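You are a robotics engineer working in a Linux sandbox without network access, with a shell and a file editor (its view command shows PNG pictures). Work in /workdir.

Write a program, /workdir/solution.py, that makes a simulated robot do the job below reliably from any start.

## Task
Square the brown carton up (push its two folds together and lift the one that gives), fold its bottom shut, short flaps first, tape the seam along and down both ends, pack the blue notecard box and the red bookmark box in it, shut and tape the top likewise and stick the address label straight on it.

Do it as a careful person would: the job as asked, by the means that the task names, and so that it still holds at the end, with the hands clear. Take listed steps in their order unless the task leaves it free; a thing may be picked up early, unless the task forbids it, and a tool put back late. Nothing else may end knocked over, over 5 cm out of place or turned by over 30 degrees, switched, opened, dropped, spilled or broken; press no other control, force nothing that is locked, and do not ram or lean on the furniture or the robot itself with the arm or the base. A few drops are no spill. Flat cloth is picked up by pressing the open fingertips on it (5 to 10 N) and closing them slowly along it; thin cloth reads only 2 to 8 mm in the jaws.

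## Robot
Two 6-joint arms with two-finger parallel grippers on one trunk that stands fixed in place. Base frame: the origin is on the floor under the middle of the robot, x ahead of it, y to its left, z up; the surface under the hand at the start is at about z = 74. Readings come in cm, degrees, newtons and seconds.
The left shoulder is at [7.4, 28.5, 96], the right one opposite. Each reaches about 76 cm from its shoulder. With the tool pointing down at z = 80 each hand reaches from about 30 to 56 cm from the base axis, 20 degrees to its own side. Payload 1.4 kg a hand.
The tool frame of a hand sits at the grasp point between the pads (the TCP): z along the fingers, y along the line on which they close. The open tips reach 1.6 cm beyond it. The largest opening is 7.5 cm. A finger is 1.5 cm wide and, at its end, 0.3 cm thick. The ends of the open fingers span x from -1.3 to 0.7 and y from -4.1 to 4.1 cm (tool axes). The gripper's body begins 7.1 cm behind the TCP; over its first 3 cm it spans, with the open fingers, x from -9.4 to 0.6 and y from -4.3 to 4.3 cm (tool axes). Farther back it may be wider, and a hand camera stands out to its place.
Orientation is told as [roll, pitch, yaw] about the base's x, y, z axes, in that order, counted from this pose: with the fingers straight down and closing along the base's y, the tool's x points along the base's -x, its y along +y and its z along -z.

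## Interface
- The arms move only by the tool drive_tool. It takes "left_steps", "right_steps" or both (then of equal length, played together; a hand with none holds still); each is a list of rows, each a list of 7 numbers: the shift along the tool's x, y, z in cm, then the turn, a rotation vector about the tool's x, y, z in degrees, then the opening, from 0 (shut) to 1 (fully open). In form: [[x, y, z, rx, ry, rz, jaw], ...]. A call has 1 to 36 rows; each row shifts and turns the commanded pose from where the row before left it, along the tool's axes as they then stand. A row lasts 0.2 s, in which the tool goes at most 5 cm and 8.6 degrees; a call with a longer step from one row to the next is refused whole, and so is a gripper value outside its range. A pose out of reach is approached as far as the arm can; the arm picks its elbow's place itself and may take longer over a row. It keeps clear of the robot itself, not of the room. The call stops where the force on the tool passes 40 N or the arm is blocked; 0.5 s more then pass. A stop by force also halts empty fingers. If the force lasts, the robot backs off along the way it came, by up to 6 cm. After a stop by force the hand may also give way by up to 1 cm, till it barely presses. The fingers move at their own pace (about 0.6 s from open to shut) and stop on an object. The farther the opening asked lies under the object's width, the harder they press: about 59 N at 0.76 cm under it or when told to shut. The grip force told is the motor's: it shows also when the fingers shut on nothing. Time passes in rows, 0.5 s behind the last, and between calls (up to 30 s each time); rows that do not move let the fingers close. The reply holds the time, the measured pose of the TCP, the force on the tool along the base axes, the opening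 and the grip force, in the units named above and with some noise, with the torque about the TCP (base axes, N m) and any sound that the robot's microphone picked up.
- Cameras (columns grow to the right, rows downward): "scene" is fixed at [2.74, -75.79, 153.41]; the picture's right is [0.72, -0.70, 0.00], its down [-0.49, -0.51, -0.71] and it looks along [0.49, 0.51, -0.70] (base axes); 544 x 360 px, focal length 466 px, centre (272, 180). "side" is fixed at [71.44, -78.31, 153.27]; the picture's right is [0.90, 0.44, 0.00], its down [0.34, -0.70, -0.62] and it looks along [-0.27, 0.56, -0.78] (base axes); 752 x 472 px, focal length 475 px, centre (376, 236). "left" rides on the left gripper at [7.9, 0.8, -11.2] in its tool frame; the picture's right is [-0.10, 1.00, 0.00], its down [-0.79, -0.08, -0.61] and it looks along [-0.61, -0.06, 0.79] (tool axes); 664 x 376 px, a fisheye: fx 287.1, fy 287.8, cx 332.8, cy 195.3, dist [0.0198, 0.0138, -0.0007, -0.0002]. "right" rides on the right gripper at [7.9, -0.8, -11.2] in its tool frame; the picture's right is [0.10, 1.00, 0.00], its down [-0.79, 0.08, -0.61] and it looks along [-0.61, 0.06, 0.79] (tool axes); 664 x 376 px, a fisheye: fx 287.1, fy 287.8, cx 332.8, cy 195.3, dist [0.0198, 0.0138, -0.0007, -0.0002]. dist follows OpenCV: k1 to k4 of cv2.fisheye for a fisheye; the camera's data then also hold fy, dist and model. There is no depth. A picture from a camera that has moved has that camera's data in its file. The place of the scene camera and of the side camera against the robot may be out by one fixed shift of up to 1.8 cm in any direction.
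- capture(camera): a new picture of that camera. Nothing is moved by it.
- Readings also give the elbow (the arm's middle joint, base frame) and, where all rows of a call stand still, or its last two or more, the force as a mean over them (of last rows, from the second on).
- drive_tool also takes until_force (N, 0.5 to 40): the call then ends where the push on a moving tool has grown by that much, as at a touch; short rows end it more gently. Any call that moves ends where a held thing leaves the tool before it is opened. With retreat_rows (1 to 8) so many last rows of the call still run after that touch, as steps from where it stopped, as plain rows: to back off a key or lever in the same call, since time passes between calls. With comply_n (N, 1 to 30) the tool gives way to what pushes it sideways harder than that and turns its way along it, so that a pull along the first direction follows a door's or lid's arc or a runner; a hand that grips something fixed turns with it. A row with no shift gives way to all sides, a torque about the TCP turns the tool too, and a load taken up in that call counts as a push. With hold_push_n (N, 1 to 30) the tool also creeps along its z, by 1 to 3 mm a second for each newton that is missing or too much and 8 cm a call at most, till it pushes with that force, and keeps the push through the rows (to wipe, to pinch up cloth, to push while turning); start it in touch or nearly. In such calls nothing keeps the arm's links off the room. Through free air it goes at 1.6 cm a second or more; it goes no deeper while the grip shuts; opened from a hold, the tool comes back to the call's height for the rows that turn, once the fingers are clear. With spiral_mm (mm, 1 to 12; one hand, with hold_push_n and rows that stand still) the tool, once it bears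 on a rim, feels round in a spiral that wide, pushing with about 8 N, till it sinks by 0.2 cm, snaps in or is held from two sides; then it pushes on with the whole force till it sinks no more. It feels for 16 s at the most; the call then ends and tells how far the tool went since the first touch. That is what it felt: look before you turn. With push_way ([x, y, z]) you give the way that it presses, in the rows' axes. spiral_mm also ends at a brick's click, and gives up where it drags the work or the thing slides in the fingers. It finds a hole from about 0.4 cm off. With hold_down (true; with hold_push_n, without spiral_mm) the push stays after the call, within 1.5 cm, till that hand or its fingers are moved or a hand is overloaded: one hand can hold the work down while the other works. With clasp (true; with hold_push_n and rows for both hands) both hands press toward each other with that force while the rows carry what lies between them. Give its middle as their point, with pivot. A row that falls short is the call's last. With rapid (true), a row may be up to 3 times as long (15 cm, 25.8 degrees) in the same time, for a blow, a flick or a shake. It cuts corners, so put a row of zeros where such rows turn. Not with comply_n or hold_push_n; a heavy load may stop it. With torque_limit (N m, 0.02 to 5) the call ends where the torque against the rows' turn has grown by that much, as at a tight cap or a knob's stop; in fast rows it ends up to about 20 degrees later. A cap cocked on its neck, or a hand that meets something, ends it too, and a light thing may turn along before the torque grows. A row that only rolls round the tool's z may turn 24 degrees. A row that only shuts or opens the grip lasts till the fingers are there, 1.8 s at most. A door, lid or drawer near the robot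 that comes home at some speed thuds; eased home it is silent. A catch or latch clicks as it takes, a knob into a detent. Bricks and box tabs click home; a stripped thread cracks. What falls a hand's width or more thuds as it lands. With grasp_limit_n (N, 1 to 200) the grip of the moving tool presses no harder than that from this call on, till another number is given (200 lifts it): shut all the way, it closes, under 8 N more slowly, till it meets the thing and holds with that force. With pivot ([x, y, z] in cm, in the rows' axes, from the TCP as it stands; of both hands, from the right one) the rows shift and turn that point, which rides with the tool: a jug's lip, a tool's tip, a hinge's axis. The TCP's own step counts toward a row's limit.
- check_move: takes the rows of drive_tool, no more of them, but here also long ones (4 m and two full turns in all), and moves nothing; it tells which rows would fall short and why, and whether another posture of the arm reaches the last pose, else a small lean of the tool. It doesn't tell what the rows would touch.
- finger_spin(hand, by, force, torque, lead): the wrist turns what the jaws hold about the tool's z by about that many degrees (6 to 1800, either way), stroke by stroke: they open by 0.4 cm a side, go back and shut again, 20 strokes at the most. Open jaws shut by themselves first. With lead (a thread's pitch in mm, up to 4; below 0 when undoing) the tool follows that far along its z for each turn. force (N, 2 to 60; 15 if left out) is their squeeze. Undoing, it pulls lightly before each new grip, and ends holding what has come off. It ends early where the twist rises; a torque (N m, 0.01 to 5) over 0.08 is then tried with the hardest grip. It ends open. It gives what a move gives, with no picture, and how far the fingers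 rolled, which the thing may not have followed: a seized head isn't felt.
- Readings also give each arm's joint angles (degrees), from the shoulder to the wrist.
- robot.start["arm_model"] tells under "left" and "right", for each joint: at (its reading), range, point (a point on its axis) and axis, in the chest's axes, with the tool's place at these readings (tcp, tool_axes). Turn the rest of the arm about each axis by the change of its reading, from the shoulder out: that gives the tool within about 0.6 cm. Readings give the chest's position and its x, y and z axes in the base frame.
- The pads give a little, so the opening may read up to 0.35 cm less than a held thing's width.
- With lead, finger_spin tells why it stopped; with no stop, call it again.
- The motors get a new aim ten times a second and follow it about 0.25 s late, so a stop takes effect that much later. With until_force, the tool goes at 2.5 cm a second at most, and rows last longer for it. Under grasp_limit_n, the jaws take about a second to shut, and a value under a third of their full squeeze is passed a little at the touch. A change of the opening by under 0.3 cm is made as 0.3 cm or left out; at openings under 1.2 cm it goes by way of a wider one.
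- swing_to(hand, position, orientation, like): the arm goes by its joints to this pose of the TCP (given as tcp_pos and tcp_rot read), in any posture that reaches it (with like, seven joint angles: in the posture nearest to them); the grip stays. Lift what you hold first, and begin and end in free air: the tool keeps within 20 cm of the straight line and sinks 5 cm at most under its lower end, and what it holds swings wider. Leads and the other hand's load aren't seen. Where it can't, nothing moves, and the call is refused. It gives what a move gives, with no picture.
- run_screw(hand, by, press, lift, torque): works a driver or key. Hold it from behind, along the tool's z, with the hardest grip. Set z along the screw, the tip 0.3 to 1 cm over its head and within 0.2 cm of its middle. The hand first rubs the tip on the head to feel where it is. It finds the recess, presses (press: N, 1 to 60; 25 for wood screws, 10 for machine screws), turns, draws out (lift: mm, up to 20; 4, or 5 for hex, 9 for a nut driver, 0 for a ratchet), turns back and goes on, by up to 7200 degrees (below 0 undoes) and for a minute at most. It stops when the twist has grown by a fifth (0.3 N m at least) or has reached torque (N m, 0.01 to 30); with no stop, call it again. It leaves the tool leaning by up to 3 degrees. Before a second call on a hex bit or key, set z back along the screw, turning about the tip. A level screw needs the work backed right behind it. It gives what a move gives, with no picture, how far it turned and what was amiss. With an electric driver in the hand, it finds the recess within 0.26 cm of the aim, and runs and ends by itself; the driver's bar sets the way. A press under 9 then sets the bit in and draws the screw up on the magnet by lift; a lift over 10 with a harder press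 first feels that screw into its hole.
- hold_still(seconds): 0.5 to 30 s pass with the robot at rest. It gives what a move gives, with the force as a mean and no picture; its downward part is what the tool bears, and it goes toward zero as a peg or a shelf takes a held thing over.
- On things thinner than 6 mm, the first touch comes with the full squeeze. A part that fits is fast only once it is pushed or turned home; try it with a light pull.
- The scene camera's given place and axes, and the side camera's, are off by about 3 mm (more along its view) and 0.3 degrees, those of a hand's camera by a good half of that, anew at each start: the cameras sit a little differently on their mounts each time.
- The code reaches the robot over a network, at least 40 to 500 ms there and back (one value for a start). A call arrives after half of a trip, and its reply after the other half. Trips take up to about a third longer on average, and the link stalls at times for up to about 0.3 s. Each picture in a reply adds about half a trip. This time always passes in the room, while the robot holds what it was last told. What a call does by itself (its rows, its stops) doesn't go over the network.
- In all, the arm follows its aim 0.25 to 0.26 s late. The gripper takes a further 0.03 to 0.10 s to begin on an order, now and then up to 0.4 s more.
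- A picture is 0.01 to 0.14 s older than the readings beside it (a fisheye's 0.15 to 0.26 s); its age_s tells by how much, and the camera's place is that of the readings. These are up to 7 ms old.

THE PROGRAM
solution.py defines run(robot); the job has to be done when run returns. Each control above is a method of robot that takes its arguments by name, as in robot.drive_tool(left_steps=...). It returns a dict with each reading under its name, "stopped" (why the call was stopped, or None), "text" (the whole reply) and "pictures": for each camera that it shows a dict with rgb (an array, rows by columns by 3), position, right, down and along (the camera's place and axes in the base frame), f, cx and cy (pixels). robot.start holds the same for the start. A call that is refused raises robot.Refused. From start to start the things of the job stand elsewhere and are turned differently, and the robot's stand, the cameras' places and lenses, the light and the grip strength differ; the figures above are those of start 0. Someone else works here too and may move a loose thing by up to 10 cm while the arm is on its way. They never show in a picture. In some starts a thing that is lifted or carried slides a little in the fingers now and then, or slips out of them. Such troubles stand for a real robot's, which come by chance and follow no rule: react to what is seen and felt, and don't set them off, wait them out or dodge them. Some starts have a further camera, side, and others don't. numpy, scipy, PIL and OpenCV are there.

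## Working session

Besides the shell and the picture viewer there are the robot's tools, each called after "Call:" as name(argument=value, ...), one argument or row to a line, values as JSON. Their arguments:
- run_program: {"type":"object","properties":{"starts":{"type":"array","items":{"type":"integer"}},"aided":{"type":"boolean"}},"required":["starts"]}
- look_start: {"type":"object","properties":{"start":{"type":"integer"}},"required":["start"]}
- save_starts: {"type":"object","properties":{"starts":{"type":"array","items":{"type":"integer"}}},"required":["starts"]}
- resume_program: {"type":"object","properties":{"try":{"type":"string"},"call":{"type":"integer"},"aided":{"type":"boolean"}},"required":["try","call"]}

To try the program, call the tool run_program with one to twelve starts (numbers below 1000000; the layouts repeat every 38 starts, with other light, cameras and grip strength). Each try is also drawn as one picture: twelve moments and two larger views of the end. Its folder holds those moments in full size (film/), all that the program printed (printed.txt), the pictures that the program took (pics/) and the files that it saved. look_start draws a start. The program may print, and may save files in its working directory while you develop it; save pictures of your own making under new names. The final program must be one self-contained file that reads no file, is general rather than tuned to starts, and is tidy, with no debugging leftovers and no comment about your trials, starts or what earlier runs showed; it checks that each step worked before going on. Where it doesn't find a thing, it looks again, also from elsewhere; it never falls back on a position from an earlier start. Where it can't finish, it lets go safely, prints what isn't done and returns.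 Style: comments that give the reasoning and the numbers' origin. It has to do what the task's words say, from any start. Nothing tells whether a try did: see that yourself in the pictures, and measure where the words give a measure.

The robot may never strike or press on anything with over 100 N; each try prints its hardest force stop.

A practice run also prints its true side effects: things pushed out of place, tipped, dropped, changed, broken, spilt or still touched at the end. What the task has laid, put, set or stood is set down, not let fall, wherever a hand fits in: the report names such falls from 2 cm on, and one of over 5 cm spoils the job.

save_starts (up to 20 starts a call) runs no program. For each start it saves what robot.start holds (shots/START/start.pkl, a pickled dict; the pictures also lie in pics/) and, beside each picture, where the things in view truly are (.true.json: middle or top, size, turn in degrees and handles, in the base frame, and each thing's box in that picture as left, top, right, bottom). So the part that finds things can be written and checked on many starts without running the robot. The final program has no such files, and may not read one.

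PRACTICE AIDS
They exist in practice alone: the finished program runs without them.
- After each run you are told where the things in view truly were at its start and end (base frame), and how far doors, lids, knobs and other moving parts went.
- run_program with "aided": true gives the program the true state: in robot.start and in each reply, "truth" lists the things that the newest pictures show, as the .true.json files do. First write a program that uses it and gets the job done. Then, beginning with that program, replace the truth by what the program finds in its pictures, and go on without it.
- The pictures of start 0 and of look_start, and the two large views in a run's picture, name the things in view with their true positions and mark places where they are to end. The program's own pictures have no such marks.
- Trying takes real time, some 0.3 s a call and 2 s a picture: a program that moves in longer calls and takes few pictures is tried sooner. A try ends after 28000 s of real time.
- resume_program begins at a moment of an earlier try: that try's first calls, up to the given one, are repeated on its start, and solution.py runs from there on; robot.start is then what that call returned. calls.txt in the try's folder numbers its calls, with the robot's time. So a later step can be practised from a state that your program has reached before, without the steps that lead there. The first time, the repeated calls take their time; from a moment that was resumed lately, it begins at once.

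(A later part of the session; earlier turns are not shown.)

```bash
cd /workdir && cat src/40_room.py src/80_label.py
```

```text
# ---------------------------------------------------------------- the workplace

def table_top(views):
    """The table as a box: only at its height do all pictures show the same mottling."""
    patterns, bare = vec([mottling(view) for view in views]).swapaxes(0, 1)
    squares = (patterns ** 2).sum(axis=0)
    shared, whole = (cv2.blur(a, (7, 7)) for a in (patterns.sum(axis=0) ** 2 - squares,
                                                   squares * (bare.sum(axis=0) - 1)))
    alike = shared > 0.6 * whole + 1e-4
    rows, columns = (np.flatnonzero(alike.sum(axis=k) > 12 * PER_CM) for k in (1, 0))
    low, high = PLAN[rows[0], columns[0]] - 10 * Z, PLAN[rows[-1], columns[-1]]
    return Box((low + high) / 2, np.eye(3), (high - low) / 2)


def leaflet_at(foot):
    """The sheet rises 26.5 cm over 19.3 cm; the wedge under it is taken to be full."""
    turn = turned(Z * wrap(foot.yaw, 180)) @ turned(Y * -54)
    sheet = brick("leaflet", None, (33, 43, 12))
    return replace(sheet, place=foot.place + turn @ vec(15.5, 0, -6), turn=turn)


def feeder_under(label):
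    """The label sticks out of its feeder towards the robot."""
    yaw = wrap(label.yaw + 90, 180)
    return FEEDER.slid((*(label.place + 3.5 * level(yaw))[:2], yaw))


def alike(first, second, cm, degrees):
    return (np.linalg.norm(first.place - second.place) < cm
            and np.linalg.norm(turn_of(first.turn @ second.turn.T)) < degrees)


def facing_as(thing, other):
    """The thing, turned end for end if it then lies more like the other."""
    return thing.slid((0, 0, 180 * (abs(wrap(thing.yaw - other.yaw)) > 90)))


def laid(thing, x, y, yaw):
    return thing.slid((x - thing.place[0], y - thing.place[1], yaw - thing.yaw))


# Places and ways are rated by the room that they leave. The balls and boxes that stand for the
# arms and things are a little larger than those, so anything above this will do.
NO_ROOM = -1


def least(rooms, floor=NO_ROOM):
    """A rating gives one room or yields several; those after the first below the floor are spared."""
    room = np.inf
    for one in [rooms] if np.isscalar(rooms) else rooms:
        room = min(room, one)
        if room <= floor:
            break
    return room


def roomiest(candidates, rate, ample=2.0):
    """The first candidate that leaves ample room, or else the one that leaves the most, and that room."""
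    best, most = None, -np.inf
    for candidate in candidates:
        room = least(rate(candidate), max(most, NO_ROOM))
        if room > most:
            best, most = candidate, room
        if room >= ample:
            break
    return best, most


def choose(what, candidates, rate, ample=2.0):
    best, room = roomiest(candidates, rate, ample)
    check(room > NO_ROOM, f"there is no room to {what}")
    return best


def best_place(thing, spots, rate, ample=2.0):
    """The thing at the nearest spot (x, y, yaw) with ample room, or else near the roomiest; and that room."""
    spots = sorted(map(vec, spots), key=lambda s: np.linalg.norm(wrap(s - (*thing.place[:2], thing.yaw)) * (1, 1, 0.25)))
    nudges = np.r_[np.zeros((1, 3)), np.diag((1, 1, 3)), -np.diag((1, 1, 3))]
    for _ in range(5):
        spot, room = roomiest(spots, lambda spot: rate(laid(thing, *spot)), ample)
        spots = spot + nudges
    return laid(thing, *spot), room


def choose_place(what, thing, spots, rate):
    place, room = best_place(thing, spots, rate)
    check(room > NO_ROOM, f"there is no room to {what}")
    return place


def check(condition, complaint):
    if not condition:
        raise Failed(complaint)


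def apart(first, second):
    """The gap between two boxes along the axis that parts them best; below 0 they overlap."""
    ways = np.c_[first.axes, second.axes].T
    reach = sum(np.abs(ways @ box.axes) @ box.half for box in (first, second))
    return (np.abs(ways @ (first.centre - second.centre)) - reach).max()


# Out of the other arm's way, with the hand high beside the trunk.
REST = vec(-50, -20, 125, 75, 0, 0)
# In the tool's frame: the middle of the part of the picture that the fingers leave free.
GAZE = unit((-0.25, 0, 0.97))


class Work:
    """The robot with all that it has found out about the table and the things on it."""

    def __init__(self, robot):
        self.robot = robot
        self.arms = Arms(robot)
        self.eyes = Eyes(robot, self.arms)
        self.table = None
        self.things = {}
        # Each thing's place when first taken; for each laden hand, the thing as it lay and the grip.
        self.homes, self.carried = {}, {}

    @property
    def carton(self):
        return self.things["carton"]

    @property
    def edge(self):
        return self.table.centre[0] - self.table.half[0]

    def note(self, thing):
        self.things[thing.name] = thing
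        return thing

    def unload(self, hand):
        self.carried.pop(hand, None)
        self.arms.load[hand] = Load()

    def supposing(self, thing):
        """The same workplace with the thing elsewhere, to plan ahead in."""
        supposed = copy(self)
        supposed.things = {**self.things, thing.name: thing}
        return supposed

    def boxes(self, *without):
        """What the arms keep clear of. A wall may stand behind the table and at its right end."""
        if self.table is None:
            # Until it has been seen: anything up to 9 cm tall on the table, 32 cm out of reach.
            return [on_table((60, 0), 0, (84, 240, 9)), on_table((85, 0), 0, (36, 240, 32))]
        walls = [Box(self.table.centre + way * (self.table.half + 22), np.eye(3), 200 - 180 * np.abs(way))
                 for way in (X, -Y)]
        things = [thing.box() for name, thing in self.things.items() if name not in without]
        return walls + things + [self.table] * ("table" not in without)

    def ease(self, *touched, loads=None, without=(), **ways):
        """The room that the ways leave; the fingers may meet the table and the things given."""
        boxes = self.boxes("table", *without, *(thing.name for thing in touched))
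        return self.arms.ease(boxes, [self.table, *(thing.box() for thing in touched)], loads, **ways)

    def gap_round(self, thing, *without):
        """The gap that the thing would keep from the others."""
        box = thing.box()
        return min(apart(box, other) for other in self.boxes("table", thing.name, *without))

    def passage(self, poses):
        """The room that a thing keeps on its way. A tight place at the start is no reason to stay there."""
        return min(map(self.gap_round, poses[1:])) + 1.5 + max(0, 1 - self.gap_round(poses[0]))

    def over_table(self, points):
        """How far the points lie inside the table's outline."""
        return (self.table.half - np.abs(vec(points) - self.table.centre))[..., :2].min()

    def travel(self, *without, **aims):
        """Bring the hands to their aims, one after the other, clearing the way where needed."""
        def gap(hand):
            return self.arms.clearance(hand, self.arms.joints(hand, aims[hand]), [], aims[hand].jaw)

        for hand in sorted(aims, key=gap, reverse=True):
            other = other_than(hand)
            arrived = other in aims and np.allclose(self.arms.aim[other].place, aims[other].place, atol=0.1)
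            if gap(hand) < 4 and not arrived and not self.arms.aim[other].force.any():
                self.rest(other)
            self.arms.travel(hand, aims[hand], self.boxes(*without))

    def rest(self, *hands):
        for hand in hands:
            posture = Posture(self.arms.mount[hand], REST * MIRROR[hand])
            self.arms.travel(hand, Aim(posture.place, posture.turn), self.boxes())

    def picture(self, *cameras):
        # A hand's picture is up to 0.26 s old, so the arms have to be at rest before it.
        self.arms.reply = self.robot.hold_still(seconds=0.5)
        return [self.eyes.take(camera) for camera in cameras]

    def outlooks(self, hand, point, distance, tilts):
        """Poses from which the hand's camera sees the point, those near the present one first."""
        camera, aims = self.eyes.seat[hand][0], []
        for towards, tilt, roll in product(range(-90, 91, 15), tilts, (0, -50, 50)):
            turn = pointing(towards + (-30 if hand == "left" else 30), tilt, roll) @ axes(GAZE, X).T
            aims.append(Aim(point - turn @ (distance * GAZE + camera), turn))
        now = self.arms.joints(hand)
        return sorted(aims, key=lambda aim: np.linalg.norm(self.arms.joints(hand, aim) - now))

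    def look_at(self, hand, point, distance, tilts=(20, 40), facing=Z):
        """Take a picture from where the hand's camera has a free view of a point on a face."""
        other = other_than(hand)
        twin, radii = self.arms.balls(other, self.arms.joints(other))

        def rate(aim):
            line = np.linspace(aim.place + aim.turn @ self.eyes.seat[hand][0], point, 8)[:6]
            free = (np.linalg.norm(line[:, None] - twin, axis=-1) - radii).min() - 3
            return min(free, self.arms.ease(self.boxes(), **{hand: aim, other: self.arms.aim[other]}))

        aims = [aim for aim in self.outlooks(hand, point, distance, tilts) if aim.turn @ GAZE @ facing < -0.4]
        aim, room = roomiest(aims, rate, ample=4)
        if room < 1:
            # The other cameras have to do.
            self.rest(hand)
            return []
        self.travel(**{hand: aim})
        return self.picture(hand)

    def sights(self, thing, views, radius=None):
        """The best few sights of the thing, where it is thought to be."""
        box = thing.box()
        # The label is seen against its feeder or the carton; all else may hide a thing or pass for it.
        behind = (FEEDER.name, "carton") if thing.name == LABEL.name else ()
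        others = [other for name, other in self.things.items() if name not in (thing.name, *behind)]
        sights = [Sight(view, box.centre, radius or np.linalg.norm(box.half) + 3, thing.material, self.table, others)
                  for view in views if (box.centre - view.place) @ view.turn[:, 2] > 0]
        parts = thing.parts()
        return sorted(sights, key=lambda s: -s.weight * np.abs(s.votes * s.cover(parts)).sum())[:5]

    def fit(self, thing, views, shape=None, spread=(1, 1, 5), share=0.15):
        """The thing as the pictures show it, or None if it is not about where it was thought."""
        thing = best_fit(self.sights(thing, views), shape or thing.slid, vec(spread))
        return thing if self.match(thing, views, share) > 0.4 else None

    def match(self, thing, views, share=0.15):
        """How well the pictures agree with the thing, provided that they show that share of it."""
        match, seen = agreement(self.sights(thing, views), thing.parts())
        return match if seen > share else 0

    def spot(self, thing, views):
        """Roughly where on the whole table the thing is."""
        others = [other for name, other in self.things.items() if name not in (thing.name, FEEDER.name)]
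        return search_plan(views, thing, self.table, others)

    def search(self, thing, views):
        return self.fit(self.spot(thing, views), views)

    def fallen_gun(self, views):
        """A gun that has been dropped may lie on either face, stand on its edge or lean on something."""
        flats = [self.spot(replace(GUN, turn=turned(X * over)), views) for over in (0, 180)]
        roll = self.spot(ANY_ROLL, views).place
        sights = [sight for place in (roll, flats[1].place) for sight in self.sights(replace(GUN, place=place), views, 24)]
        guns = (replace(GUN, place=roll - turn @ ROLL, turn=turn) for turn in Rotation.random(1500, 0).as_matrix())
        guns = sorted((gun for gun in guns if gun.parts()[1][:, 2].min() > TABLE - 2), key=partial(score, sights))[-4:]
        # Lying on a face is by far the likeliest, so it wins unless another posture is clearly better.
        fits = [(best_fit(sights, gun.slid, vec(1.5, 1.5, 6)), 1.08) for gun in flats]
        fits += [(best_fit(sights, gun.tumbled, vec(1.5, 1.5, 1.5, 12, 12, 12)), 1) for gun in guns]
        gun = max(fits, key=lambda fit: score(sights, fit[0]) * fit[1])[0]
        return gun if self.match(gun, views) > 0.5 else None

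    def sweep(self, postures=SURVEY):
        """Pictures of the whole table from both hands and the fixed cameras."""
        views = []
        for hand in HANDS:
            self.rest(other_than(hand))
            for q in postures * MIRROR[hand]:
                if self.table is None or self.arms.clearance(hand, q, self.boxes()) > 3:
                    posture = Posture(self.arms.mount[hand], q)
                    self.arms.travel(hand, Aim(posture.place, posture.turn, 0), self.boxes())
                    views += self.picture(hand)
        self.rest(hand)
        return views + self.picture(*self.eyes.fixed)

    def inspect(self, corner=2, flaps=(), otherwise=()):
        """Look at the carton and fit its place and turn, and within those spreads its corner and upper flaps.

        If it is not about where it was thought, it is looked for all over, also in the other postures.
        """
        views = [view for hand in HANDS for view in self.look_at(hand, self.carton.box().centre, 38)]
        views += self.picture(*self.eyes.fixed)

        def fitted(carton, spread):
            return best_fit(self.sights(carton, views), carton.bent, vec(spread, spread, 4, corner, *flaps))

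        def likeliest(cartons):
            # Scores can be compared only within the same sights.
            return max(cartons, key=partial(score, [sight for one in cartons for sight in self.sights(one, views, 26)]))

        postures = (self.carton, *otherwise)
        best = likeliest([fitted(posture, 1.5) for posture in postures])
        if self.match(best, views) < 0.9:
            # Its two ends look alike, so it is taken to have turned by the smaller angle.
            spotted = (facing_as(self.spot(posture, views), posture) for posture in postures)
            best = likeliest([best, *(fitted(rough, 2.5) for rough in spotted)])
        check(self.match(best, views) > 0.7, "the carton is not as it should be")
        return self.note(best)

    def find(self, thing, views):
        """The thing where it now is: near its known place, else anywhere in these or new pictures."""
        found = self.fit(thing, views)
        if not found or self.match(found, views) < 0.75:
            if thing.name == GUN.name:
                return self.find_gun(views)
            found = max(filter(None, (found, self.search(thing, views))), default=None,
                        key=lambda one: self.match(one, views))
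        found = found or self.search(thing, self.sweep())
        check(found, f"the {thing.name} is not to be seen")
        # End for end a plain box is the same.
        return self.note(facing_as(found, thing))

    def find_gun(self, views):
        """A few pictures do for a gun that is as expected or plainly lies flat; else it takes a look from all round."""
        gun, known = self.fallen_gun(views), self.things[GUN.name]
        if not (gun and (alike(gun, known, 1.5, 8) or gun.turn[2, 2] > 0.999 and self.match(gun, views) > 0.75)):
            self.note(gun or known)
            gun = self.fallen_gun(views + self.sweep())
        check(gun, "the tape gun is not to be seen")
        return self.note(gun)

    def look_for(self, hand, name):
        """Find a thing that has been dropped."""
        self.rest(hand)
        views = self.picture(*self.eyes.fixed) + self.look_at(hand, self.things[name].place, 45)
        return self.find_gun(views) if name == GUN.name else self.find(self.things[name], views)


def survey(work):
    """Calibrate the arms and cameras, and find the table and all things on it."""
    views = work.sweep()
    matches, error = calibrate(work.eyes, views)
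    # A good fit has over a thousand matches that agree to about 0.03 of a pixel's angle times 100.
    check(matches > 300 and error < 0.1, "the arms could not be calibrated on the table's pattern")
    for hand in HANDS:
        work.arms.aim[hand] = work.arms.measured(hand)
    work.table = table_top(views)
    work.things = {}
    foot = work.search(LEAFLET_FOOT, views)
    if foot:
        work.note(leaflet_at(foot))
    for thing in (GUN, *GOODS, LABEL, lying_carton((0, 0), 0, FLAT)):
        found = work.search(thing, views) or work.search(thing, work.sweep())
        check(found, f"the {thing.name} is not to be seen")
        work.note(found)
    work.note(feeder_under(work.things[LABEL.name]))
    # End for end the flat carton has the same outline but for the slits between its flaps.
    sights = work.sights(work.carton, views)
    work.note(max((best_fit(sights, work.carton.slid((0, 0, turn)).slid, vec(0.5, 0.5, 2)) for turn in (0, 180)),
                  key=partial(score, sights)))


# ---------------------------------------------------------------- the label

# The label sticks 2.3 cm out of its feeder; the fingertips take this much of that.
BITE = 1.4
# Ways to pinch it: how steeply the fingers come down, their slant in its plane, and the roll.
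AT_LABEL = list(product((35, 45), (-25, 0, -50, -70, 25), (90, -90)))
# As the leaflet shows it: the label's middle lies this far from the seam, on the near flap.
BESIDE_SEAM = 3.5


def label_from(end, towards, pitch):
    """The label with its held end at a point, running towards a heading and dipping by the pitch."""
    turn = turned(Z * (towards - 90)) @ turned(-X * pitch)
    return replace(LABEL, place=end + turn[:, 1] * LABEL.size[1] / 2, turn=turn)


def held_end(label):
    return label.place - label.turn[:, 1] * LABEL.size[1] / 2


def label_grip(style):
    turn = pointing(90 + style[1], 90, style[2])
    return Grip((BITE - LABEL.size[1] / 2) * Y - turn @ TIP, turn, 0.4, 0)


def peeling(label, style):
    """Aims for: before the label and astride it; pinching it and peeling it up off the feeder.

    Its first 3.2 cm bend up into line with the fingers, so the hand rises as they shut.
    """
    grip, pitch, towards = label_grip(style), style[0], wrap(label.yaw + 90, 180)
    end = label.place - LABEL.size[1] / 2 * level(towards)
    steps = ((BITE * sin(pitch), 0), (3.2 * sin(pitch), 3.2 - 3.2 * cos(pitch)), (4, 0.8), (7, 2), (12, 2))
    astride, *lifted = (grip.aim(label_from(end + up * Z + ahead * level(towards), towards, pitch))
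                        for up, ahead in steps)
    astride.jaw = grip.opening
    return [astride.shifted(-4 * level(towards + style[1])), astride], lifted


def sticking(carton, grip, up, jaw=0):
    """The label's held end that far over its place."""
    end = top_of(carton) + carton.turn @ vec(LABEL.size[1] / 2, BESIDE_SEAM, up)
    return grip.aim(label_from(end, carton.yaw + 180, 35), jaw)


def dabbing(carton, slant, along, across=0.0, force=0.0, up=0.0):
    """The right fingertips, 3 cm apart, on the label."""
    point = top_of(carton) + carton.turn @ vec(along, BESIDE_SEAM + across, up)
    return tips_at(point, pointing(carton.yaw + slant, 30), 0.4, -force * Z)


def label_style(work):
    """The best ways for the left hand to take the label and the right one to press it on, and the room left."""
    carton, label = work.carton, work.things[LABEL.name]

    def rate(choice):
        style, slant = choice
        yield work.ease(work.things[FEEDER.name], label, left=chain(*peeling(label, style)))
        yield work.ease(carton, left=[sticking(carton, label_grip(style), up) for up in (12, 2)],
                        right=dabbing(carton, slant, -3))

    return roomiest(product(AT_LABEL, (-20, -40)), rate)


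def label_in_hand(work, grip):
    """The grip as the cameras show it. The label may have turned between the pads, and it droops a little."""
    tool = work.arms.measured("left")
    held = grip.held(LABEL, tool)

    def bent(change):
        turn = held.turn @ turned(Z * change[2]) @ turned(-X * (6 + change[3]))
        return replace(held, place=held_end(held) + held.turn @ (*change[:2], 0) + turn[:, 1] * LABEL.size[1] / 2, turn=turn)

    views = work.look_at("right", held.place, 25, facing=held.turn[:, 2]) + work.picture(*work.eyes.fixed)
    found = work.fit(held, views, bent, (0.4, 0.4, 3, 4))
    if not found:
        check(not work.fit(work.things[LABEL.name], views), "the fingers have missed the label")
        return grip
    turn = axes(held.turn[:, 2], found.turn[:, 0])
    return grip.showing(replace(held, place=held_end(found) + turn[:, 1] * LABEL.size[1] / 2, turn=turn), tool)


def within_reach(work, grip):
    """The grip, allowing for a little twist of the label where the wrist would else be at its limit."""
    def twisted(angle):
        turn = turned(Y * angle)
        return replace(grip, place=turn @ grip.place, turn=turn @ grip.turn)

    return choose("bring the label down", map(twisted, (0, 3, -3, 6, -6, 10, -10)),
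                  lambda one: slack(work.arms.joints("left", [sticking(work.carton, one, up) for up in (3, 2)])).min() - 1,
                  ample=3)


def clear_feeder(work):
    """Drag the carton, where needed, to where the label can be taken and brought to it."""
    def rate(goal):
        yield work.over_table(goal.box().corners()) + 2
        yield work.passage(sliding(work.carton, goal))
        yield label_style(work.supposing(goal))[1]

    for enough in (0.8, 0.4, 0):
        if (now := label_style(work)[1]) > enough:
            return
        spots = product(work.edge + np.arange(8, 28, 3), range(-34, -8, 4), (work.carton.yaw, 115, 100))
        goal, room = best_place(work.carton, spots, rate)
        if room > now + 0.4:
            attempt(work, drag, goal)
            work.inspect()


def stick_label(work):
    arms = work.arms
    label = work.things[LABEL.name]
    work.note(feeder_under(work.find(label, work.look_at("left", label.place, 25) + work.picture(*work.eyes.fixed))))
    clear_feeder(work)
    carton, ((style, slant), room) = work.carton, label_style(work)
    check(room > NO_ROOM, "there is no room to take the label")
    (before, astride), (pinched, *lifted) = peeling(work.things[LABEL.name], style)
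    work.rest("right")
    work.travel(left=before)
    arms.move(step=1, left=astride)
    arms.move(step=0.4, left=pinched)
    arms.move(step=1, left=lifted)
    # It hangs 7 cm below the fingers and its glue must touch nothing on the way.
    grip = label_grip(style)
    arms.load["left"] = replace(grip.load(LABEL), weight=0)
    carry(work, "left", LABEL.name, [lifted[-1].towards(sticking(carton, grip, 14), k) for k in np.linspace(0, 1, 12)])
    arms.load["left"] = Load()
    grip = within_reach(work, label_in_hand(work, grip))
    # The far end lands first and is pressed on; the held end then slides off the lower finger.
    arms.move(step=1, left=sticking(carton, grip, 3))
    work.travel(LABEL.name, right=dabbing(carton, slant, -3, up=5))
    arms.move(step=1, right=[dabbing(carton, slant, -3, force=force) for force in (0, 6)])
    arms.move(step=1, left=sticking(carton, grip, 2))
    arms.grip("left", 0.25)
    arms.move(step=1, left=sticking(carton, grip, 3.2, 0.25).shifted(4 * level(carton.yaw)))
    del work.things[LABEL.name]


def press_label(work):
    """The pads grip so well that a wipe would drag the carton along, so the label is dabbed down."""
    arms, carton, spots = work.arms, work.carton, np.linspace(-3.8, 3.8, 6)
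    work.rest("left")
    arms.move(step=1, right=replace(arms.aim["right"], force=np.zeros(3)).shifted(3 * Z))
    slant = choose("press the label on", (-20, -40, -60, -80),
                   lambda slant: work.ease(carton, right=[dabbing(carton, slant, along) for along in spots]))
    work.travel(right=dabbing(carton, slant, spots[0], up=3))
    for along in spots:
        arms.move(step=1, right=[dabbing(carton, slant, along, up=1.5), dabbing(carton, slant, along, force=6)])
        arms.move(step=1, right=dabbing(carton, slant, along, up=1.5))
    arms.move(right=dabbing(carton, slant, spots[-1], up=6))


def check_label(work):
    carton = work.inspect()
    wanted = label_from(top_of(carton) + carton.turn @ vec(LABEL.size[1] / 2, BESIDE_SEAM, 0), carton.yaw + 180, 0)
    found = work.fit(wanted, work.look_at("right", wanted.place, 22) + work.picture(*work.eyes.fixed))
    check(found and alike(found, wanted, 2, 5), "the label is not seen to lie straight on the carton")
```

```bash
cd /workdir && cat dev/tab2.py; python3 dev/tab2.py 99 2>&1 | tail -40; cat dev/tg.py | head -40
```

```text
"""per strip: roller (along,across,up) at first rip, on the top, at the far wall"""
import sys; sys.path.insert(0,'/workdir/dev')
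from data import *
import core,types
G=dict(vars(core)); exec(open('/workdir/dev/harness.py').read(),G)
for run in sys.argv[1:]:
  for dd in sorted(glob.glob(f'/workdir/runs/{int(run):03d}_start*')):
    s=dd.split('start')[-1]; X=G['states'](int(run),s); rows=[]; A=Arms(Fake(0))
    for n in sorted(X):
        _,r,T,off,stt=X[n]; D=G['thaw'](stt)
        if 'right' not in D[0]['carried'] or 'carton' not in D[0]['things'] or not D[1]['aim']['left'].force.any(): continue
        A.__dict__.update(D[1]); A.reply=r; G['S']=types.SimpleNamespace(n=n,r=r,T=T,off=off); G['ARMS']=A
        K=D[0]['things']['carton']; c,d,_,u=G['tframe'](); d=d*np.sign(d@level(K.yaw)); F=np.c_[d,np.cross(Z,d),Z]
        k=TAPING.held(GUN,A.measured('right')); rr=(k.place+k.turn@ROLLER-c-4.97*Z)@F; ka=TAPING.held(GUN,A.aim['right']); ra=(ka.place+ka.turn@ROLLER-top_of(K))@K.turn
        lean=np.degrees(np.arctan2(-ka.turn[:,0]@d,-ka.turn[2,0]))
        rows.append((n,rr,ra,lean,str(r.get('heard') or ''),heading(k.turn[:,2])-heading(d),(c-K.place)@F,A.aim['right'].force@F,c[2]))
    i=0
    while i<len(rows):
        if 'rip' not in rows[i][4] or rows[i][3]>15: i+=1; continue
        j=i
        while j+1<len(rows) and rows[j+1][0]-rows[j][0]<5: j+=1
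        R=rows[i:j+1]; i=j+1
        sel=[x for x in R[:12] if x[3]<14 and x[2][0]<-3 and x[2][1]<50][1:]
        print(f"{run}:{s}@{R[0][0]} {'B' if R[0][8]>83 else 'T'}",' | '.join('%5.1f %4.1f%s'%(x[1][0],x[1][2],' '+''.join(w[0] for w in x[4].split(', ') if w).ljust(2)) for x in sel[:7]),'c%.1f'%sel[min(3,len(sel)-1)][6][0] if sel else '')
99:10@244 B -11.8 -4.8    | -11.7 -2.5 r  | -11.7 -1.7    | -11.3  1.6    |  -9.4  1.4    |  -9.1  0.8 r  |  -3.3  0.7 r  c-0.1
99:10@324 B -11.7 -5.1    | -11.6 -2.6 r  | -11.7 -1.7 r  | -11.3  1.6    |  -9.3  1.5    |  -9.0  0.8 r  |  -3.2  0.7 rr c-0.2
99:10@487 B -11.5 -1.6    | -10.8  1.7    |  -8.6  1.5    |  -8.5  0.9 r  |  -2.6  0.8 rr |  -2.5  0.9    c-1.0
99:10@977 T -11.9 -4.9    | -11.8 -2.4 r  | -11.8 -1.7    | -11.6  1.6    |  -9.6  1.2    |  -9.4  0.9 r  |  -3.8  0.8 rr c0.1
99:14@234 B -11.8 -5.1    | -11.8 -2.5 r  | -11.8 -1.5    | -11.7  1.7    |  -9.6  1.3 r  |  -9.7  1.2    |  -3.8  1.2 rr c0.0
99:14@464 T -12.1 -4.9    | -12.0 -2.5 sr | -12.0 -1.5    | -12.0  1.8    | -10.6  1.5    | -11.8 -2.1 r  | -11.5 -0.9    c0.2
99:14@550 T -12.0 -4.4 sr | -11.9 -2.2 r  | -11.9 -1.4    | -11.8  2.4    |  -9.8  1.6    |  -9.8  1.5 r  |  -3.7  1.5 rr c0.2
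99:14@649 T -11.9 -4.8    | -11.9 -2.2 sr | -11.9 -1.6    | -11.5  2.2    |  -9.7  1.3    |  -9.7  1.3 r  |  -3.6  1.3 rr c0.1
99:14@756 T -11.9 -5.0    | -11.8 -2.7 sr | -11.8 -1.7    | -11.9  1.5    |  -9.6  1.4 r  |  -9.6  1.3    |  -4.0  1.3 rr c0.0
99:16@330 B -11.9 -4.8    | -11.9 -2.4 r  | -11.9 -1.5    | -11.8  1.8    |  -9.8  1.4    |  -9.6  1.1 r  |  -3.9  1.1 rr c0.1
99:16@574 T -11.9 -5.1    | -11.8 -2.6 r  | -11.9 -1.8    | -11.7  1.6    |  -9.7  1.2    |  -9.5  0.9 r  |  -3.5  0.9 rr c0.1
99:18@234 B -11.7 -5.0    | -11.7 -2.5 r  | -11.7 -1.6    | -11.3  1.6    |  -9.3  1.3    |  -9.4  0.9 r  |  -3.3  0.9 rr c-0.1
99:18@498 T -11.9 -5.3    | -11.9 -2.7 sr | -11.9 -1.8    | -11.7  1.6    |  -9.7  1.2    |  -9.6  1.1 r  |  -4.1  1.1 rr c0.1
99:19@251 B -11.8 -1.5    | -11.8  1.5    |  -9.8  1.5    | -10.1  1.3 r  |  -3.9  1.3 r  |  -3.9  1.4    c0.0
99:19@529 T -11.8 -4.9    | -11.8 -2.3 r  | -11.8 -1.5    | -11.6  1.9    |  -9.5  1.4    |  -9.5  0.9 r  |  -3.5  0.9 rr c0.0
99:20@258 B -11.7 -4.9    | -11.5 -2.5 r  | -11.6 -1.6 r  | -11.1  1.6    |  -9.3  1.5    |  -8.9  0.9 r  |  -3.0  0.9 rr c-0.3
99:20@520 T -11.7 -5.0 sr | -11.7 -2.6 r  | -11.7 -1.7    | -11.5  1.6    |  -9.2  1.2    |  -9.2  0.9 r  |  -3.2  0.9 rr c-0.1
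99:21@233 B -11.7 -1.8    | -11.4  1.6    |  -9.2  1.2    |  -9.2  0.8 r  |  -3.3  0.9 rr |  -3.3  0.8    c-0.1
99:21@475 T -11.8 -5.1    | -11.7 -2.7 sr | -11.7 -1.9    | -11.6  1.7    |  -9.4  1.0    |  -9.4  0.8 r  |  -3.5  0.8 rr c-0.1
99:22@233 B -11.7 -4.9    | -11.6 -2.4 r  | -11.7 -1.2    | -11.3  1.9    |  -9.4  1.5    |  -9.1  0.9 r  |  -3.2  0.9 rr c-0.1
99:22@462 T -11.7 -5.4    | -11.7 -2.7 sr | -11.7 -1.8 r  | -11.3  1.6    |  -9.1  1.2    |  -9.0  0.7 r  |  -2.9  0.7 rr c-0.1
99:42@240 B -11.9 -4.7    | -11.8 -2.4 r  | -11.8 -1.4    | -11.8  1.5    |  -9.9  1.5    |  -9.5  0.8 r  |  -3.6  0.8 rr c0.0
99:42@469 T -11.8 -4.9    | -11.8 -2.6 r  | -11.8 -1.9    | -12.0  1.6    |  -9.7  1.1    |  -9.5  0.9 r  |  -3.7  0.9 rr c0.0
99:49@230 B -11.9 -5.0    | -12.0 -5.0    | -11.9 -2.4 r  | -11.9 -1.3    | -11.8  1.8 r  |  -9.5  1.6    |  -9.7  1.2    c0.1
99:49@458 T -12.0 -4.6 sr | -11.9 -2.3 r  | -11.8 -1.7    | -11.8  1.9    |  -9.5  1.3    |  -9.4  1.2 r  |  -3.6  1.2 rr c0.1
99:49@531 T -11.9 -4.8 sr | -11.8 -2.3 r  | -11.8 -1.5    | -11.6  2.1    |  -9.5  1.5    |  -9.3  1.3 r  |  -3.5  1.2 rr c0.1
99:53@231 B -11.7 -4.9    | -11.6 -2.6 r  | -11.7 -1.5 r  | -11.3  1.6    |  -9.2  1.4    |  -9.1  0.8 r  |  -3.2  0.8 rr c-0.2
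99:53@458 T -11.6 -5.3 sr | -11.6 -5.4    | -11.6 -2.9 sr | -11.6 -2.0    | -11.0  1.5 r  |  -8.8  1.0    |  -8.8  0.8    c-0.2
99:83@260 B -11.7 -5.0    | -11.7 -2.4 r  | -11.7 -1.6 r  | -11.5  1.5    |  -9.5  1.3    |  -9.3  0.8 r  |  -3.3  0.8 rr c-0.1
99:83@503 T -11.6 -5.0    | -11.5 -2.6 r  | -11.5 -1.8 r  | -11.3  1.6    |  -9.4  1.1    |  -9.2  0.6 r  |  -3.2  0.5 rr c-0.3
"""tg RUN START a b: true roller against the true carton, call by call"""
import sys; sys.path.insert(0,'/workdir/dev')
from data import *
import core,types
a=sys.argv[1:]; G=dict(vars(core)); exec(open('/workdir/dev/harness.py').read(),G); X=G['states'](int(a[0]),a[1]); f1=G['f1']
for n in range(int(a[2]),int(a[3])+1):
    if n not in X: continue
    _,r,T,off,stt=X[n]; A=Arms(Fake(0)); D=G['thaw'](stt); A.__dict__.update(D[1]); A.reply=r
    G['S']=types.SimpleNamespace(n=n,r=r,T=T,off=off); G['ARMS']=A
    if 'right' not in D[0]['carried']: continue
    K=D[0]['things']['carton']; c,d,_,u=G['tframe'](); d=d*np.sign(d@level(K.yaw)); F=np.c_[d,np.cross(Z,d),Z]
    k=TAPING.held(GUN,A.measured('right')); t=T['red tape gun']; e=vec(t['centre'])+off-k.place; rr=k.place+k.turn@ROLLER
    print(n,'roller',f1((rr-c-4.97*Z)@F),f'lean{np.degrees(np.arctan2(-k.turn[:,0]@d,-k.turn[2,0])):.0f}','slid',f1(e@k.turn),'carton',f1((c-K.place)@F),f'{wrap(heading(d)-K.yaw):.0f}','F',f1(G['push']('right')@F),'L',f1(G['push']('left')@F),r.get('heard') or '')
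```

```bash
cd /workdir && cat src/50_carry.py
```

```text
# ---------------------------------------------------------------- picking and placing

@dataclass
class Grip:
    """The TCP's pose in a thing's own frame, with the jaws' opening before and width after."""
    place: np.ndarray
    turn: np.ndarray
    opening: float
    width: float

    def aim(self, thing, jaw=0, force=(0, 0, 0), contact=(0, 0, 0)):
        return Aim(thing.place + thing.turn @ self.place, thing.turn @ self.turn, jaw, vec(force),
                   (vec(contact) - self.place) @ self.turn)

    def held(self, thing, tool):
        turn = tool.turn @ self.turn.T
        return replace(thing, place=tool.place - turn @ self.place, turn=turn)

    def showing(self, thing, tool):
        """The same grip, with the thing where it is seen to be."""
        return replace(self, place=(tool.place - thing.place) @ thing.turn, turn=thing.turn.T @ tool.turn)

    def load(self, thing):
        if thing.name == GUN.name:
            weight, centre, balls = GUN_WEIGHT, vec(3.25, 0, 0), GUN_BALLS
        else:
            x, y, radius = thing.size / 2 - (1, 1, 0)
            weight, centre, balls = 0.6, np.zeros(3), vec(list(product((-x, x), (-y, 0, y), [0], [radius])))
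        return Load(weight, (centre - self.place) @ self.turn,
                    np.c_[(balls[:, :3] - self.place) @ self.turn, balls[:, 3]])


def handle_grip(camera_side, tilt, back=6, lean=0):
    """Across the gun's handle, the fingers tilting towards the roll and leaning about the handle."""
    turn = turned(X * lean) @ axes(vec(sin(tilt), 0, -cos(tilt)), camera_side * X)
    return Grip(vec(-back, -1.7, -0.2), turn, *((0.8, 3.5) if abs(lean) == 90 else (0.7, 2.2)))


TAPING = handle_grip(1, 15)
# Upright and close to the roll is best; the other grips are for a gun that lies far off or has fallen.
FETCHING = [handle_grip(side, tilt, back, lean) for lean, back, tilt, side
            in product((0, 90, -90, 180, 20, -20, 35, -35), (6, 10), (20, -15, 45, -45), (-1, 1))]
# Across the roll's faces, from wherever neither handle nor roller is in the hand's way.
FETCHING += [Grip(ROLL + 4.4 * level(whence), axes(-level(whence), level(whence + side)), 1, 5.1)
             for whence, side in product((0, 30, 60, 90, 120, 150, 255, 285), (90, -90))]
GUN_WEIGHT = 4.3
GUN_BALLS = vec([(x, -1.7, 0, 1.8) for x in (-13.7, -10.7, -7.7, -4.7)]
                + [(3.75 + 3 * cos(a), 0.85 + 3 * sin(a), z, 2.4) for a in range(0, 360, 60) for z in (-0.8, 0.8)]
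                + [(13.3, -4.1, -1, 2.2), (13.3, -4.1, 1, 2.2), (10.3, -3.6, 0, 2.5), (-1.7, -2.6, 0, 2.5)])


def box_grips(thing, tilts=(0, 15, 30, 45)):
    """From above across the width, the fingertips 1.6 cm down its sides."""
    width, _, height = thing.size
    return [Grip(Z * height / 2, pointing(towards, tilt), (width + 1.9) / OPENING, width)
            for tilt in tilts for towards in (90, -90)]


def ease_of_grip(work, hand, thing, grip):
    aim = grip.aim(thing, grip.opening)
    balls, way = hand_balls(grip.opening), {hand: [aim, aim.lifted(9)]}
    if (aim.place[2] + balls[:, :3] @ aim.turn[2] - balls[:, 3]).min() < TABLE - 0.6:
        return -9
    # Fingers may pass close by a neighbour; 1.5 cm more keeps that from ruling the choice.
    room = work.ease(thing, **way) + 1.5
    return room if room < NO_ROOM else min(room, work.ease(*{**work.things, thing.name: thing}.values(), **way))


def pick(work, hand, name, plan):
    """Grip the thing as plan(thing) says. Returns the grip, with the thing not yet lifted."""
    arms = work.arms
    for _ in range(3):
        thing = work.things[name]
        grip = plan(thing)
        over = grip.aim(thing, grip.opening).lifted(9)
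        # Held as for taping, the camera would be past the roll, which it has to see.
        work.travel(**{hand: over.shifted(5 * thing.turn[:, 0] * (grip is TAPING))})
        found = work.find(thing, work.picture(hand, *work.eyes.fixed))
        if alike(found, thing, 2, 12):
            break
    else:
        raise Failed(f"the {name} does not stay where it was seen")
    if not alike(arms.aim[hand], over, 6, 5):
        # It took a look from all round to be sure of it.
        work.travel(**{hand: over})
    aim = grip.aim(found, grip.opening)
    arms.move(**{hand: aim.lifted(5)})
    arms.move(step=1.5, **{hand: aim})
    # Someone may have moved the thing while the hand came down. The hand now hides most of it.
    there = work.fit(found, work.picture(hand, *work.eyes.fixed), spread=(0.5, 0.5, 2), share=0.03)
    check(there and np.linalg.norm(there.place - found.place) < 1.2, f"the {name} has been moved")
    # The small boxes are light card: 14 N carries them and leaves them whole.
    width = arms.grip(hand, 0, grasp_limit_n=200 if name == GUN.name else 14)
    check(abs(width - grip.width) < 0.7, f"the {hand} hand has missed the {name}")
    work.homes.setdefault(name, found)
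    work.carried[hand], arms.load[hand] = (found, grip), grip.load(found)
    return grip


def seated(work, hand, thing, grip):
    """The grip as the cameras now show it: a thing may have slid or turned between the pads."""
    arms = work.arms
    arms.load[hand] = replace(arms.load[hand], balls=Load().balls)
    views, tool = work.picture(*HANDS, *work.eyes.fixed), arms.measured(hand)

    def slid(change):
        return grip.held(thing, Aim(tool.place + tool.turn @ (change * (1, 0, 1)), tool.turn @ turned(change * Y)))

    # The arm hides most of it. By chance alone a slide gains up to 60 points in such pictures, a turn 150.
    sights = work.sights(grip.held(thing, tool), views)
    fits = [(grip.held(thing, tool), 0)]
    fits += [(best_fit(sights, slid, vec(0.5, turn, 0.5)), chance) for turn, chance in ((0, 60), (4, 150))]
    grip = grip.showing(max(fits, key=lambda fit: score(sights, fit[0]) - fit[1])[0], tool)
    arms.load[hand] = grip.load(thing)
    return grip


def put(work, hand, thing, grip, opening=None):
    """Lower the thing from above its place and let go."""
    arms = work.arms
    arms.move(step=1, **{hand: grip.aim(thing).shifted(-0.1 * Z)})
    check(abs(arms.width(hand) - grip.width) < 0.7, f"the {thing.name} is no longer in the {hand} hand")
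    work.unload(hand)
    arms.move(**{hand: grip.aim(thing)})
    arms.grip(hand, opening or grip.opening, grasp_limit_n=200)
    arms.move(step=1.5, **{hand: arms.aim[hand].lifted(9)})
    work.note(thing)


# How high things are carried: just over the boxes.
LOW = 4


def skimming(work, hand, thing, grip, first, last):
    """Aims that take the held thing from one aim to another with its lowest point just over the table."""
    ends = [grip.held(thing, aim).place for aim in (first, last)]
    balls, way = grip.load(thing).balls, []
    # Turning joint by joint keeps the wrist within its range.
    turns = Posture(work.arms.mount[hand], np.linspace(*(work.arms.joints(hand, aim) for aim in (first, last)), 16)).turn
    for place, turn in zip(np.linspace(*ends, 16), turns):
        place = place + turn @ grip.turn.T @ grip.place
        way.append(Aim(vec(*place[:2], TABLE + LOW - (balls[:, :3] @ turn[2] - balls[:, 3]).min()), turn, 0))
    return way + [way[-1].towards(last, k) for k in (0.5, 1)]


def carry(work, hand, name, way):
    """Go that way if it is free, and gently: what slips out then falls least far, and stays where it falls."""
    q = work.arms.joints(hand, way[1:])
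    if slack(q).min() > 2 and work.arms.clearance(hand, q, work.boxes(name)).min() > 0.5:
        work.arms.move(step=2.2, turn=5.5, **{hand: way})
    else:
        work.travel(name, **{hand: way[-1]})


def shift(work, hand, name, places, grips):
    """Take the thing to the first of the places that suits, and return that place."""
    def plan(thing):
        nonlocal goal
        usable = [(grip, room) for grip in grips if (room := ease_of_grip(work, hand, thing, grip)) > NO_ROOM]
        # Pads that close askew to a thing's faces may twist it, so such grips come last.
        pairs = sorted(product(places, usable), key=lambda c: np.abs(c[1][0].turn[:, 1]).max() < 0.99)
        goal, (grip, _) = choose(f"move the {name}", pairs,
                                 lambda c: min(c[1][1], ease_of_grip(work, hand, c[0], c[1][0])), ample=1.5)
        return grip

    goal = None
    grip = pick(work, hand, name, plan)
    thing = work.things[name]
    work.arms.move(step=1, **{hand: grip.aim(thing).shifted(LOW * Z)})
    carry(work, hand, name, skimming(work, hand, thing, grip, grip.aim(thing), grip.aim(goal).shifted(LOW * Z)))
    put(work, hand, goal, grip)
    return goal


def gun_places(work, yaws):
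    """Free places for the gun to the right of the work."""
    places = (laid(GUN, work.edge + x, y, yaw) for yaw, y, x in product(yaws, range(-61, -42, 3), (15, 12, 18, 21)))
    return [place for place in places if work.gap_round(place, "carton") > 2]


def tilted(gun, edge, angle):
    """The lying gun tilted onto that edge of it, which is given as a direction in its own frame."""
    turn = gun.turn @ turned(cross(Z, edge) * angle)
    return replace(gun, turn=turn, place=vec(*gun.place[:2], TABLE - (GUN_BALLS[:, :3] @ turn[2] - GUN_BALLS[:, 3]).min()))


def gun_stages(work):
    """Postures in which the gun can be let go of on its way, each with the one that it then rests in.

    To be turned over it is stood on its roll and roller in between. Held by its faces it cannot be
    laid quite flat, and settles by itself as the fingers leave.
    """
    flats = [place for yaw in range(0, 360, 30) for place in gun_places(work, [yaw])[2::8]]
    stable = flats + [tilted(flat, *how) for how in ((level(39.5), 90), (Y, 180)) for flat in flats]
    stable += [laid(work.things[GUN.name], *flat.place[:2], flat.yaw) for flat in flats]
    return [*zip(stable, stable),
            *((tilted(flat, edge, angle), flat) for angle, edge in product((25, 45), (Y, -Y)) for flat in flats)]


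def next_places(work, goals, room):
    """Of the places that one grip can take the gun to, those from which the fewest more lead to a goal."""
    def grips_at(gun):
        reached = slack(work.arms.joints("right", [grip.aim(gun) for grip in FETCHING])) > 0
        return {k for k in np.flatnonzero(reached) if ease_of_grip(work, "right", gun, FETCHING[k]) > room}

    now, places, stages = grips_at(work.things[GUN.name]), goals, None
    while now and places:
        arriving = set().union(*map(grips_at, places))
        if arriving & now:
            return places
        stages = [(stage, grips_at(resting)) for stage, resting in gun_stages(work)] if stages is None else stages
        places = [stage for stage, leaving in stages if leaving & arriving]
        stages = [(stage, leaving) for stage, leaving in stages if not leaving & arriving]
    return []


def bring_gun(work, goals):
    """Bring the gun from however it lies to one of the goals, in stages where one grip will not do."""
    for _ in range(6):
        if any(alike(work.things[GUN.name], goal, 2, 6) for goal in goals):
            return
        places = next_places(work, goals[:12], 0.7) or next_places(work, goals[:12], NO_ROOM)
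        if shift(work, "right", GUN.name, places, FETCHING).turn[2, 2] < 0.99:
            work.look_for("right", GUN.name)
    raise Failed("the tape gun cannot be turned the right way")


def ready_places(work):
    """The wrist can roll far enough to take the gun for taping only if it lies turned to the left."""
    places = sorted(gun_places(work, (30, 38, 46)), key=lambda place: place.place[1])
    return [place for place in places if ease_of_grip(work, "right", place, TAPING) > 2.5]


def ready_gun(work):
    bring_gun(work, ready_places(work))


def clear_gun(work):
    """Lay the gun ready now if that takes it out of the way."""
    if any(place.place[1] < work.things[GUN.name].place[1] for place in ready_places(work)):
        ready_gun(work)


def return_gun(work):
    bring_gun(work, [work.homes[GUN.name]])


def box_grip(work, thing, tilts=(0,)):
    return roomiest(box_grips(thing, tilts), partial(ease_of_grip, work, "left", thing))


def make_handy(work, name):
    """Move a box, where needed, to the left of the work and within reach of the upright left hand.

    One that the left hand can hardly take is first brought nearer by the right one.
    """
    def handiness(box):
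        yield box.box().corners()[:, 1].min() - 9
        yield box_grip(work, box)[1]

    def rate(place):
        yield work.over_table(place.box().corners()) + 0.5
        yield work.gap_round(place) - 1
        yield from handiness(place) if hand == "left" else [box_grip(work, place, (0, 15, 30))[1]]
        yield roomiest(grips, partial(ease_of_grip, work, hand, place))[1] + 0.5

    rooms = [roomiest(box_grips(work.things[name]), partial(ease_of_grip, work, hand, work.things[name]))[1]
             for hand in HANDS]
    for hand in ("left",) if rooms[0] > min(1, rooms[1]) else ("right", "left"):
        thing = work.things[name]
        grips = [grip for grip in box_grips(thing) if ease_of_grip(work, hand, thing, grip) > 0]
        if (now := least(handiness(thing))) > 2:
            return
        spots = product(work.edge + np.arange(6, 26, 3), range(-8, 40, 3), thing.yaw + np.arange(-135, 181, 45))
        place, room = best_place(thing, spots, rate)
        if room > max(now + 0.8, 0):
            shift(work, hand, name, [place], grips)
    check(box_grip(work, work.things[name])[1] > NO_ROOM, f"there is no room to take the {name}")


def clear_goods(work):
    # The one farther left goes first, as it may be in the other's way.
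    for name in sorted((good.name for good in GOODS), key=lambda name: -work.things[name].place[1]):
        make_handy(work, name)
```

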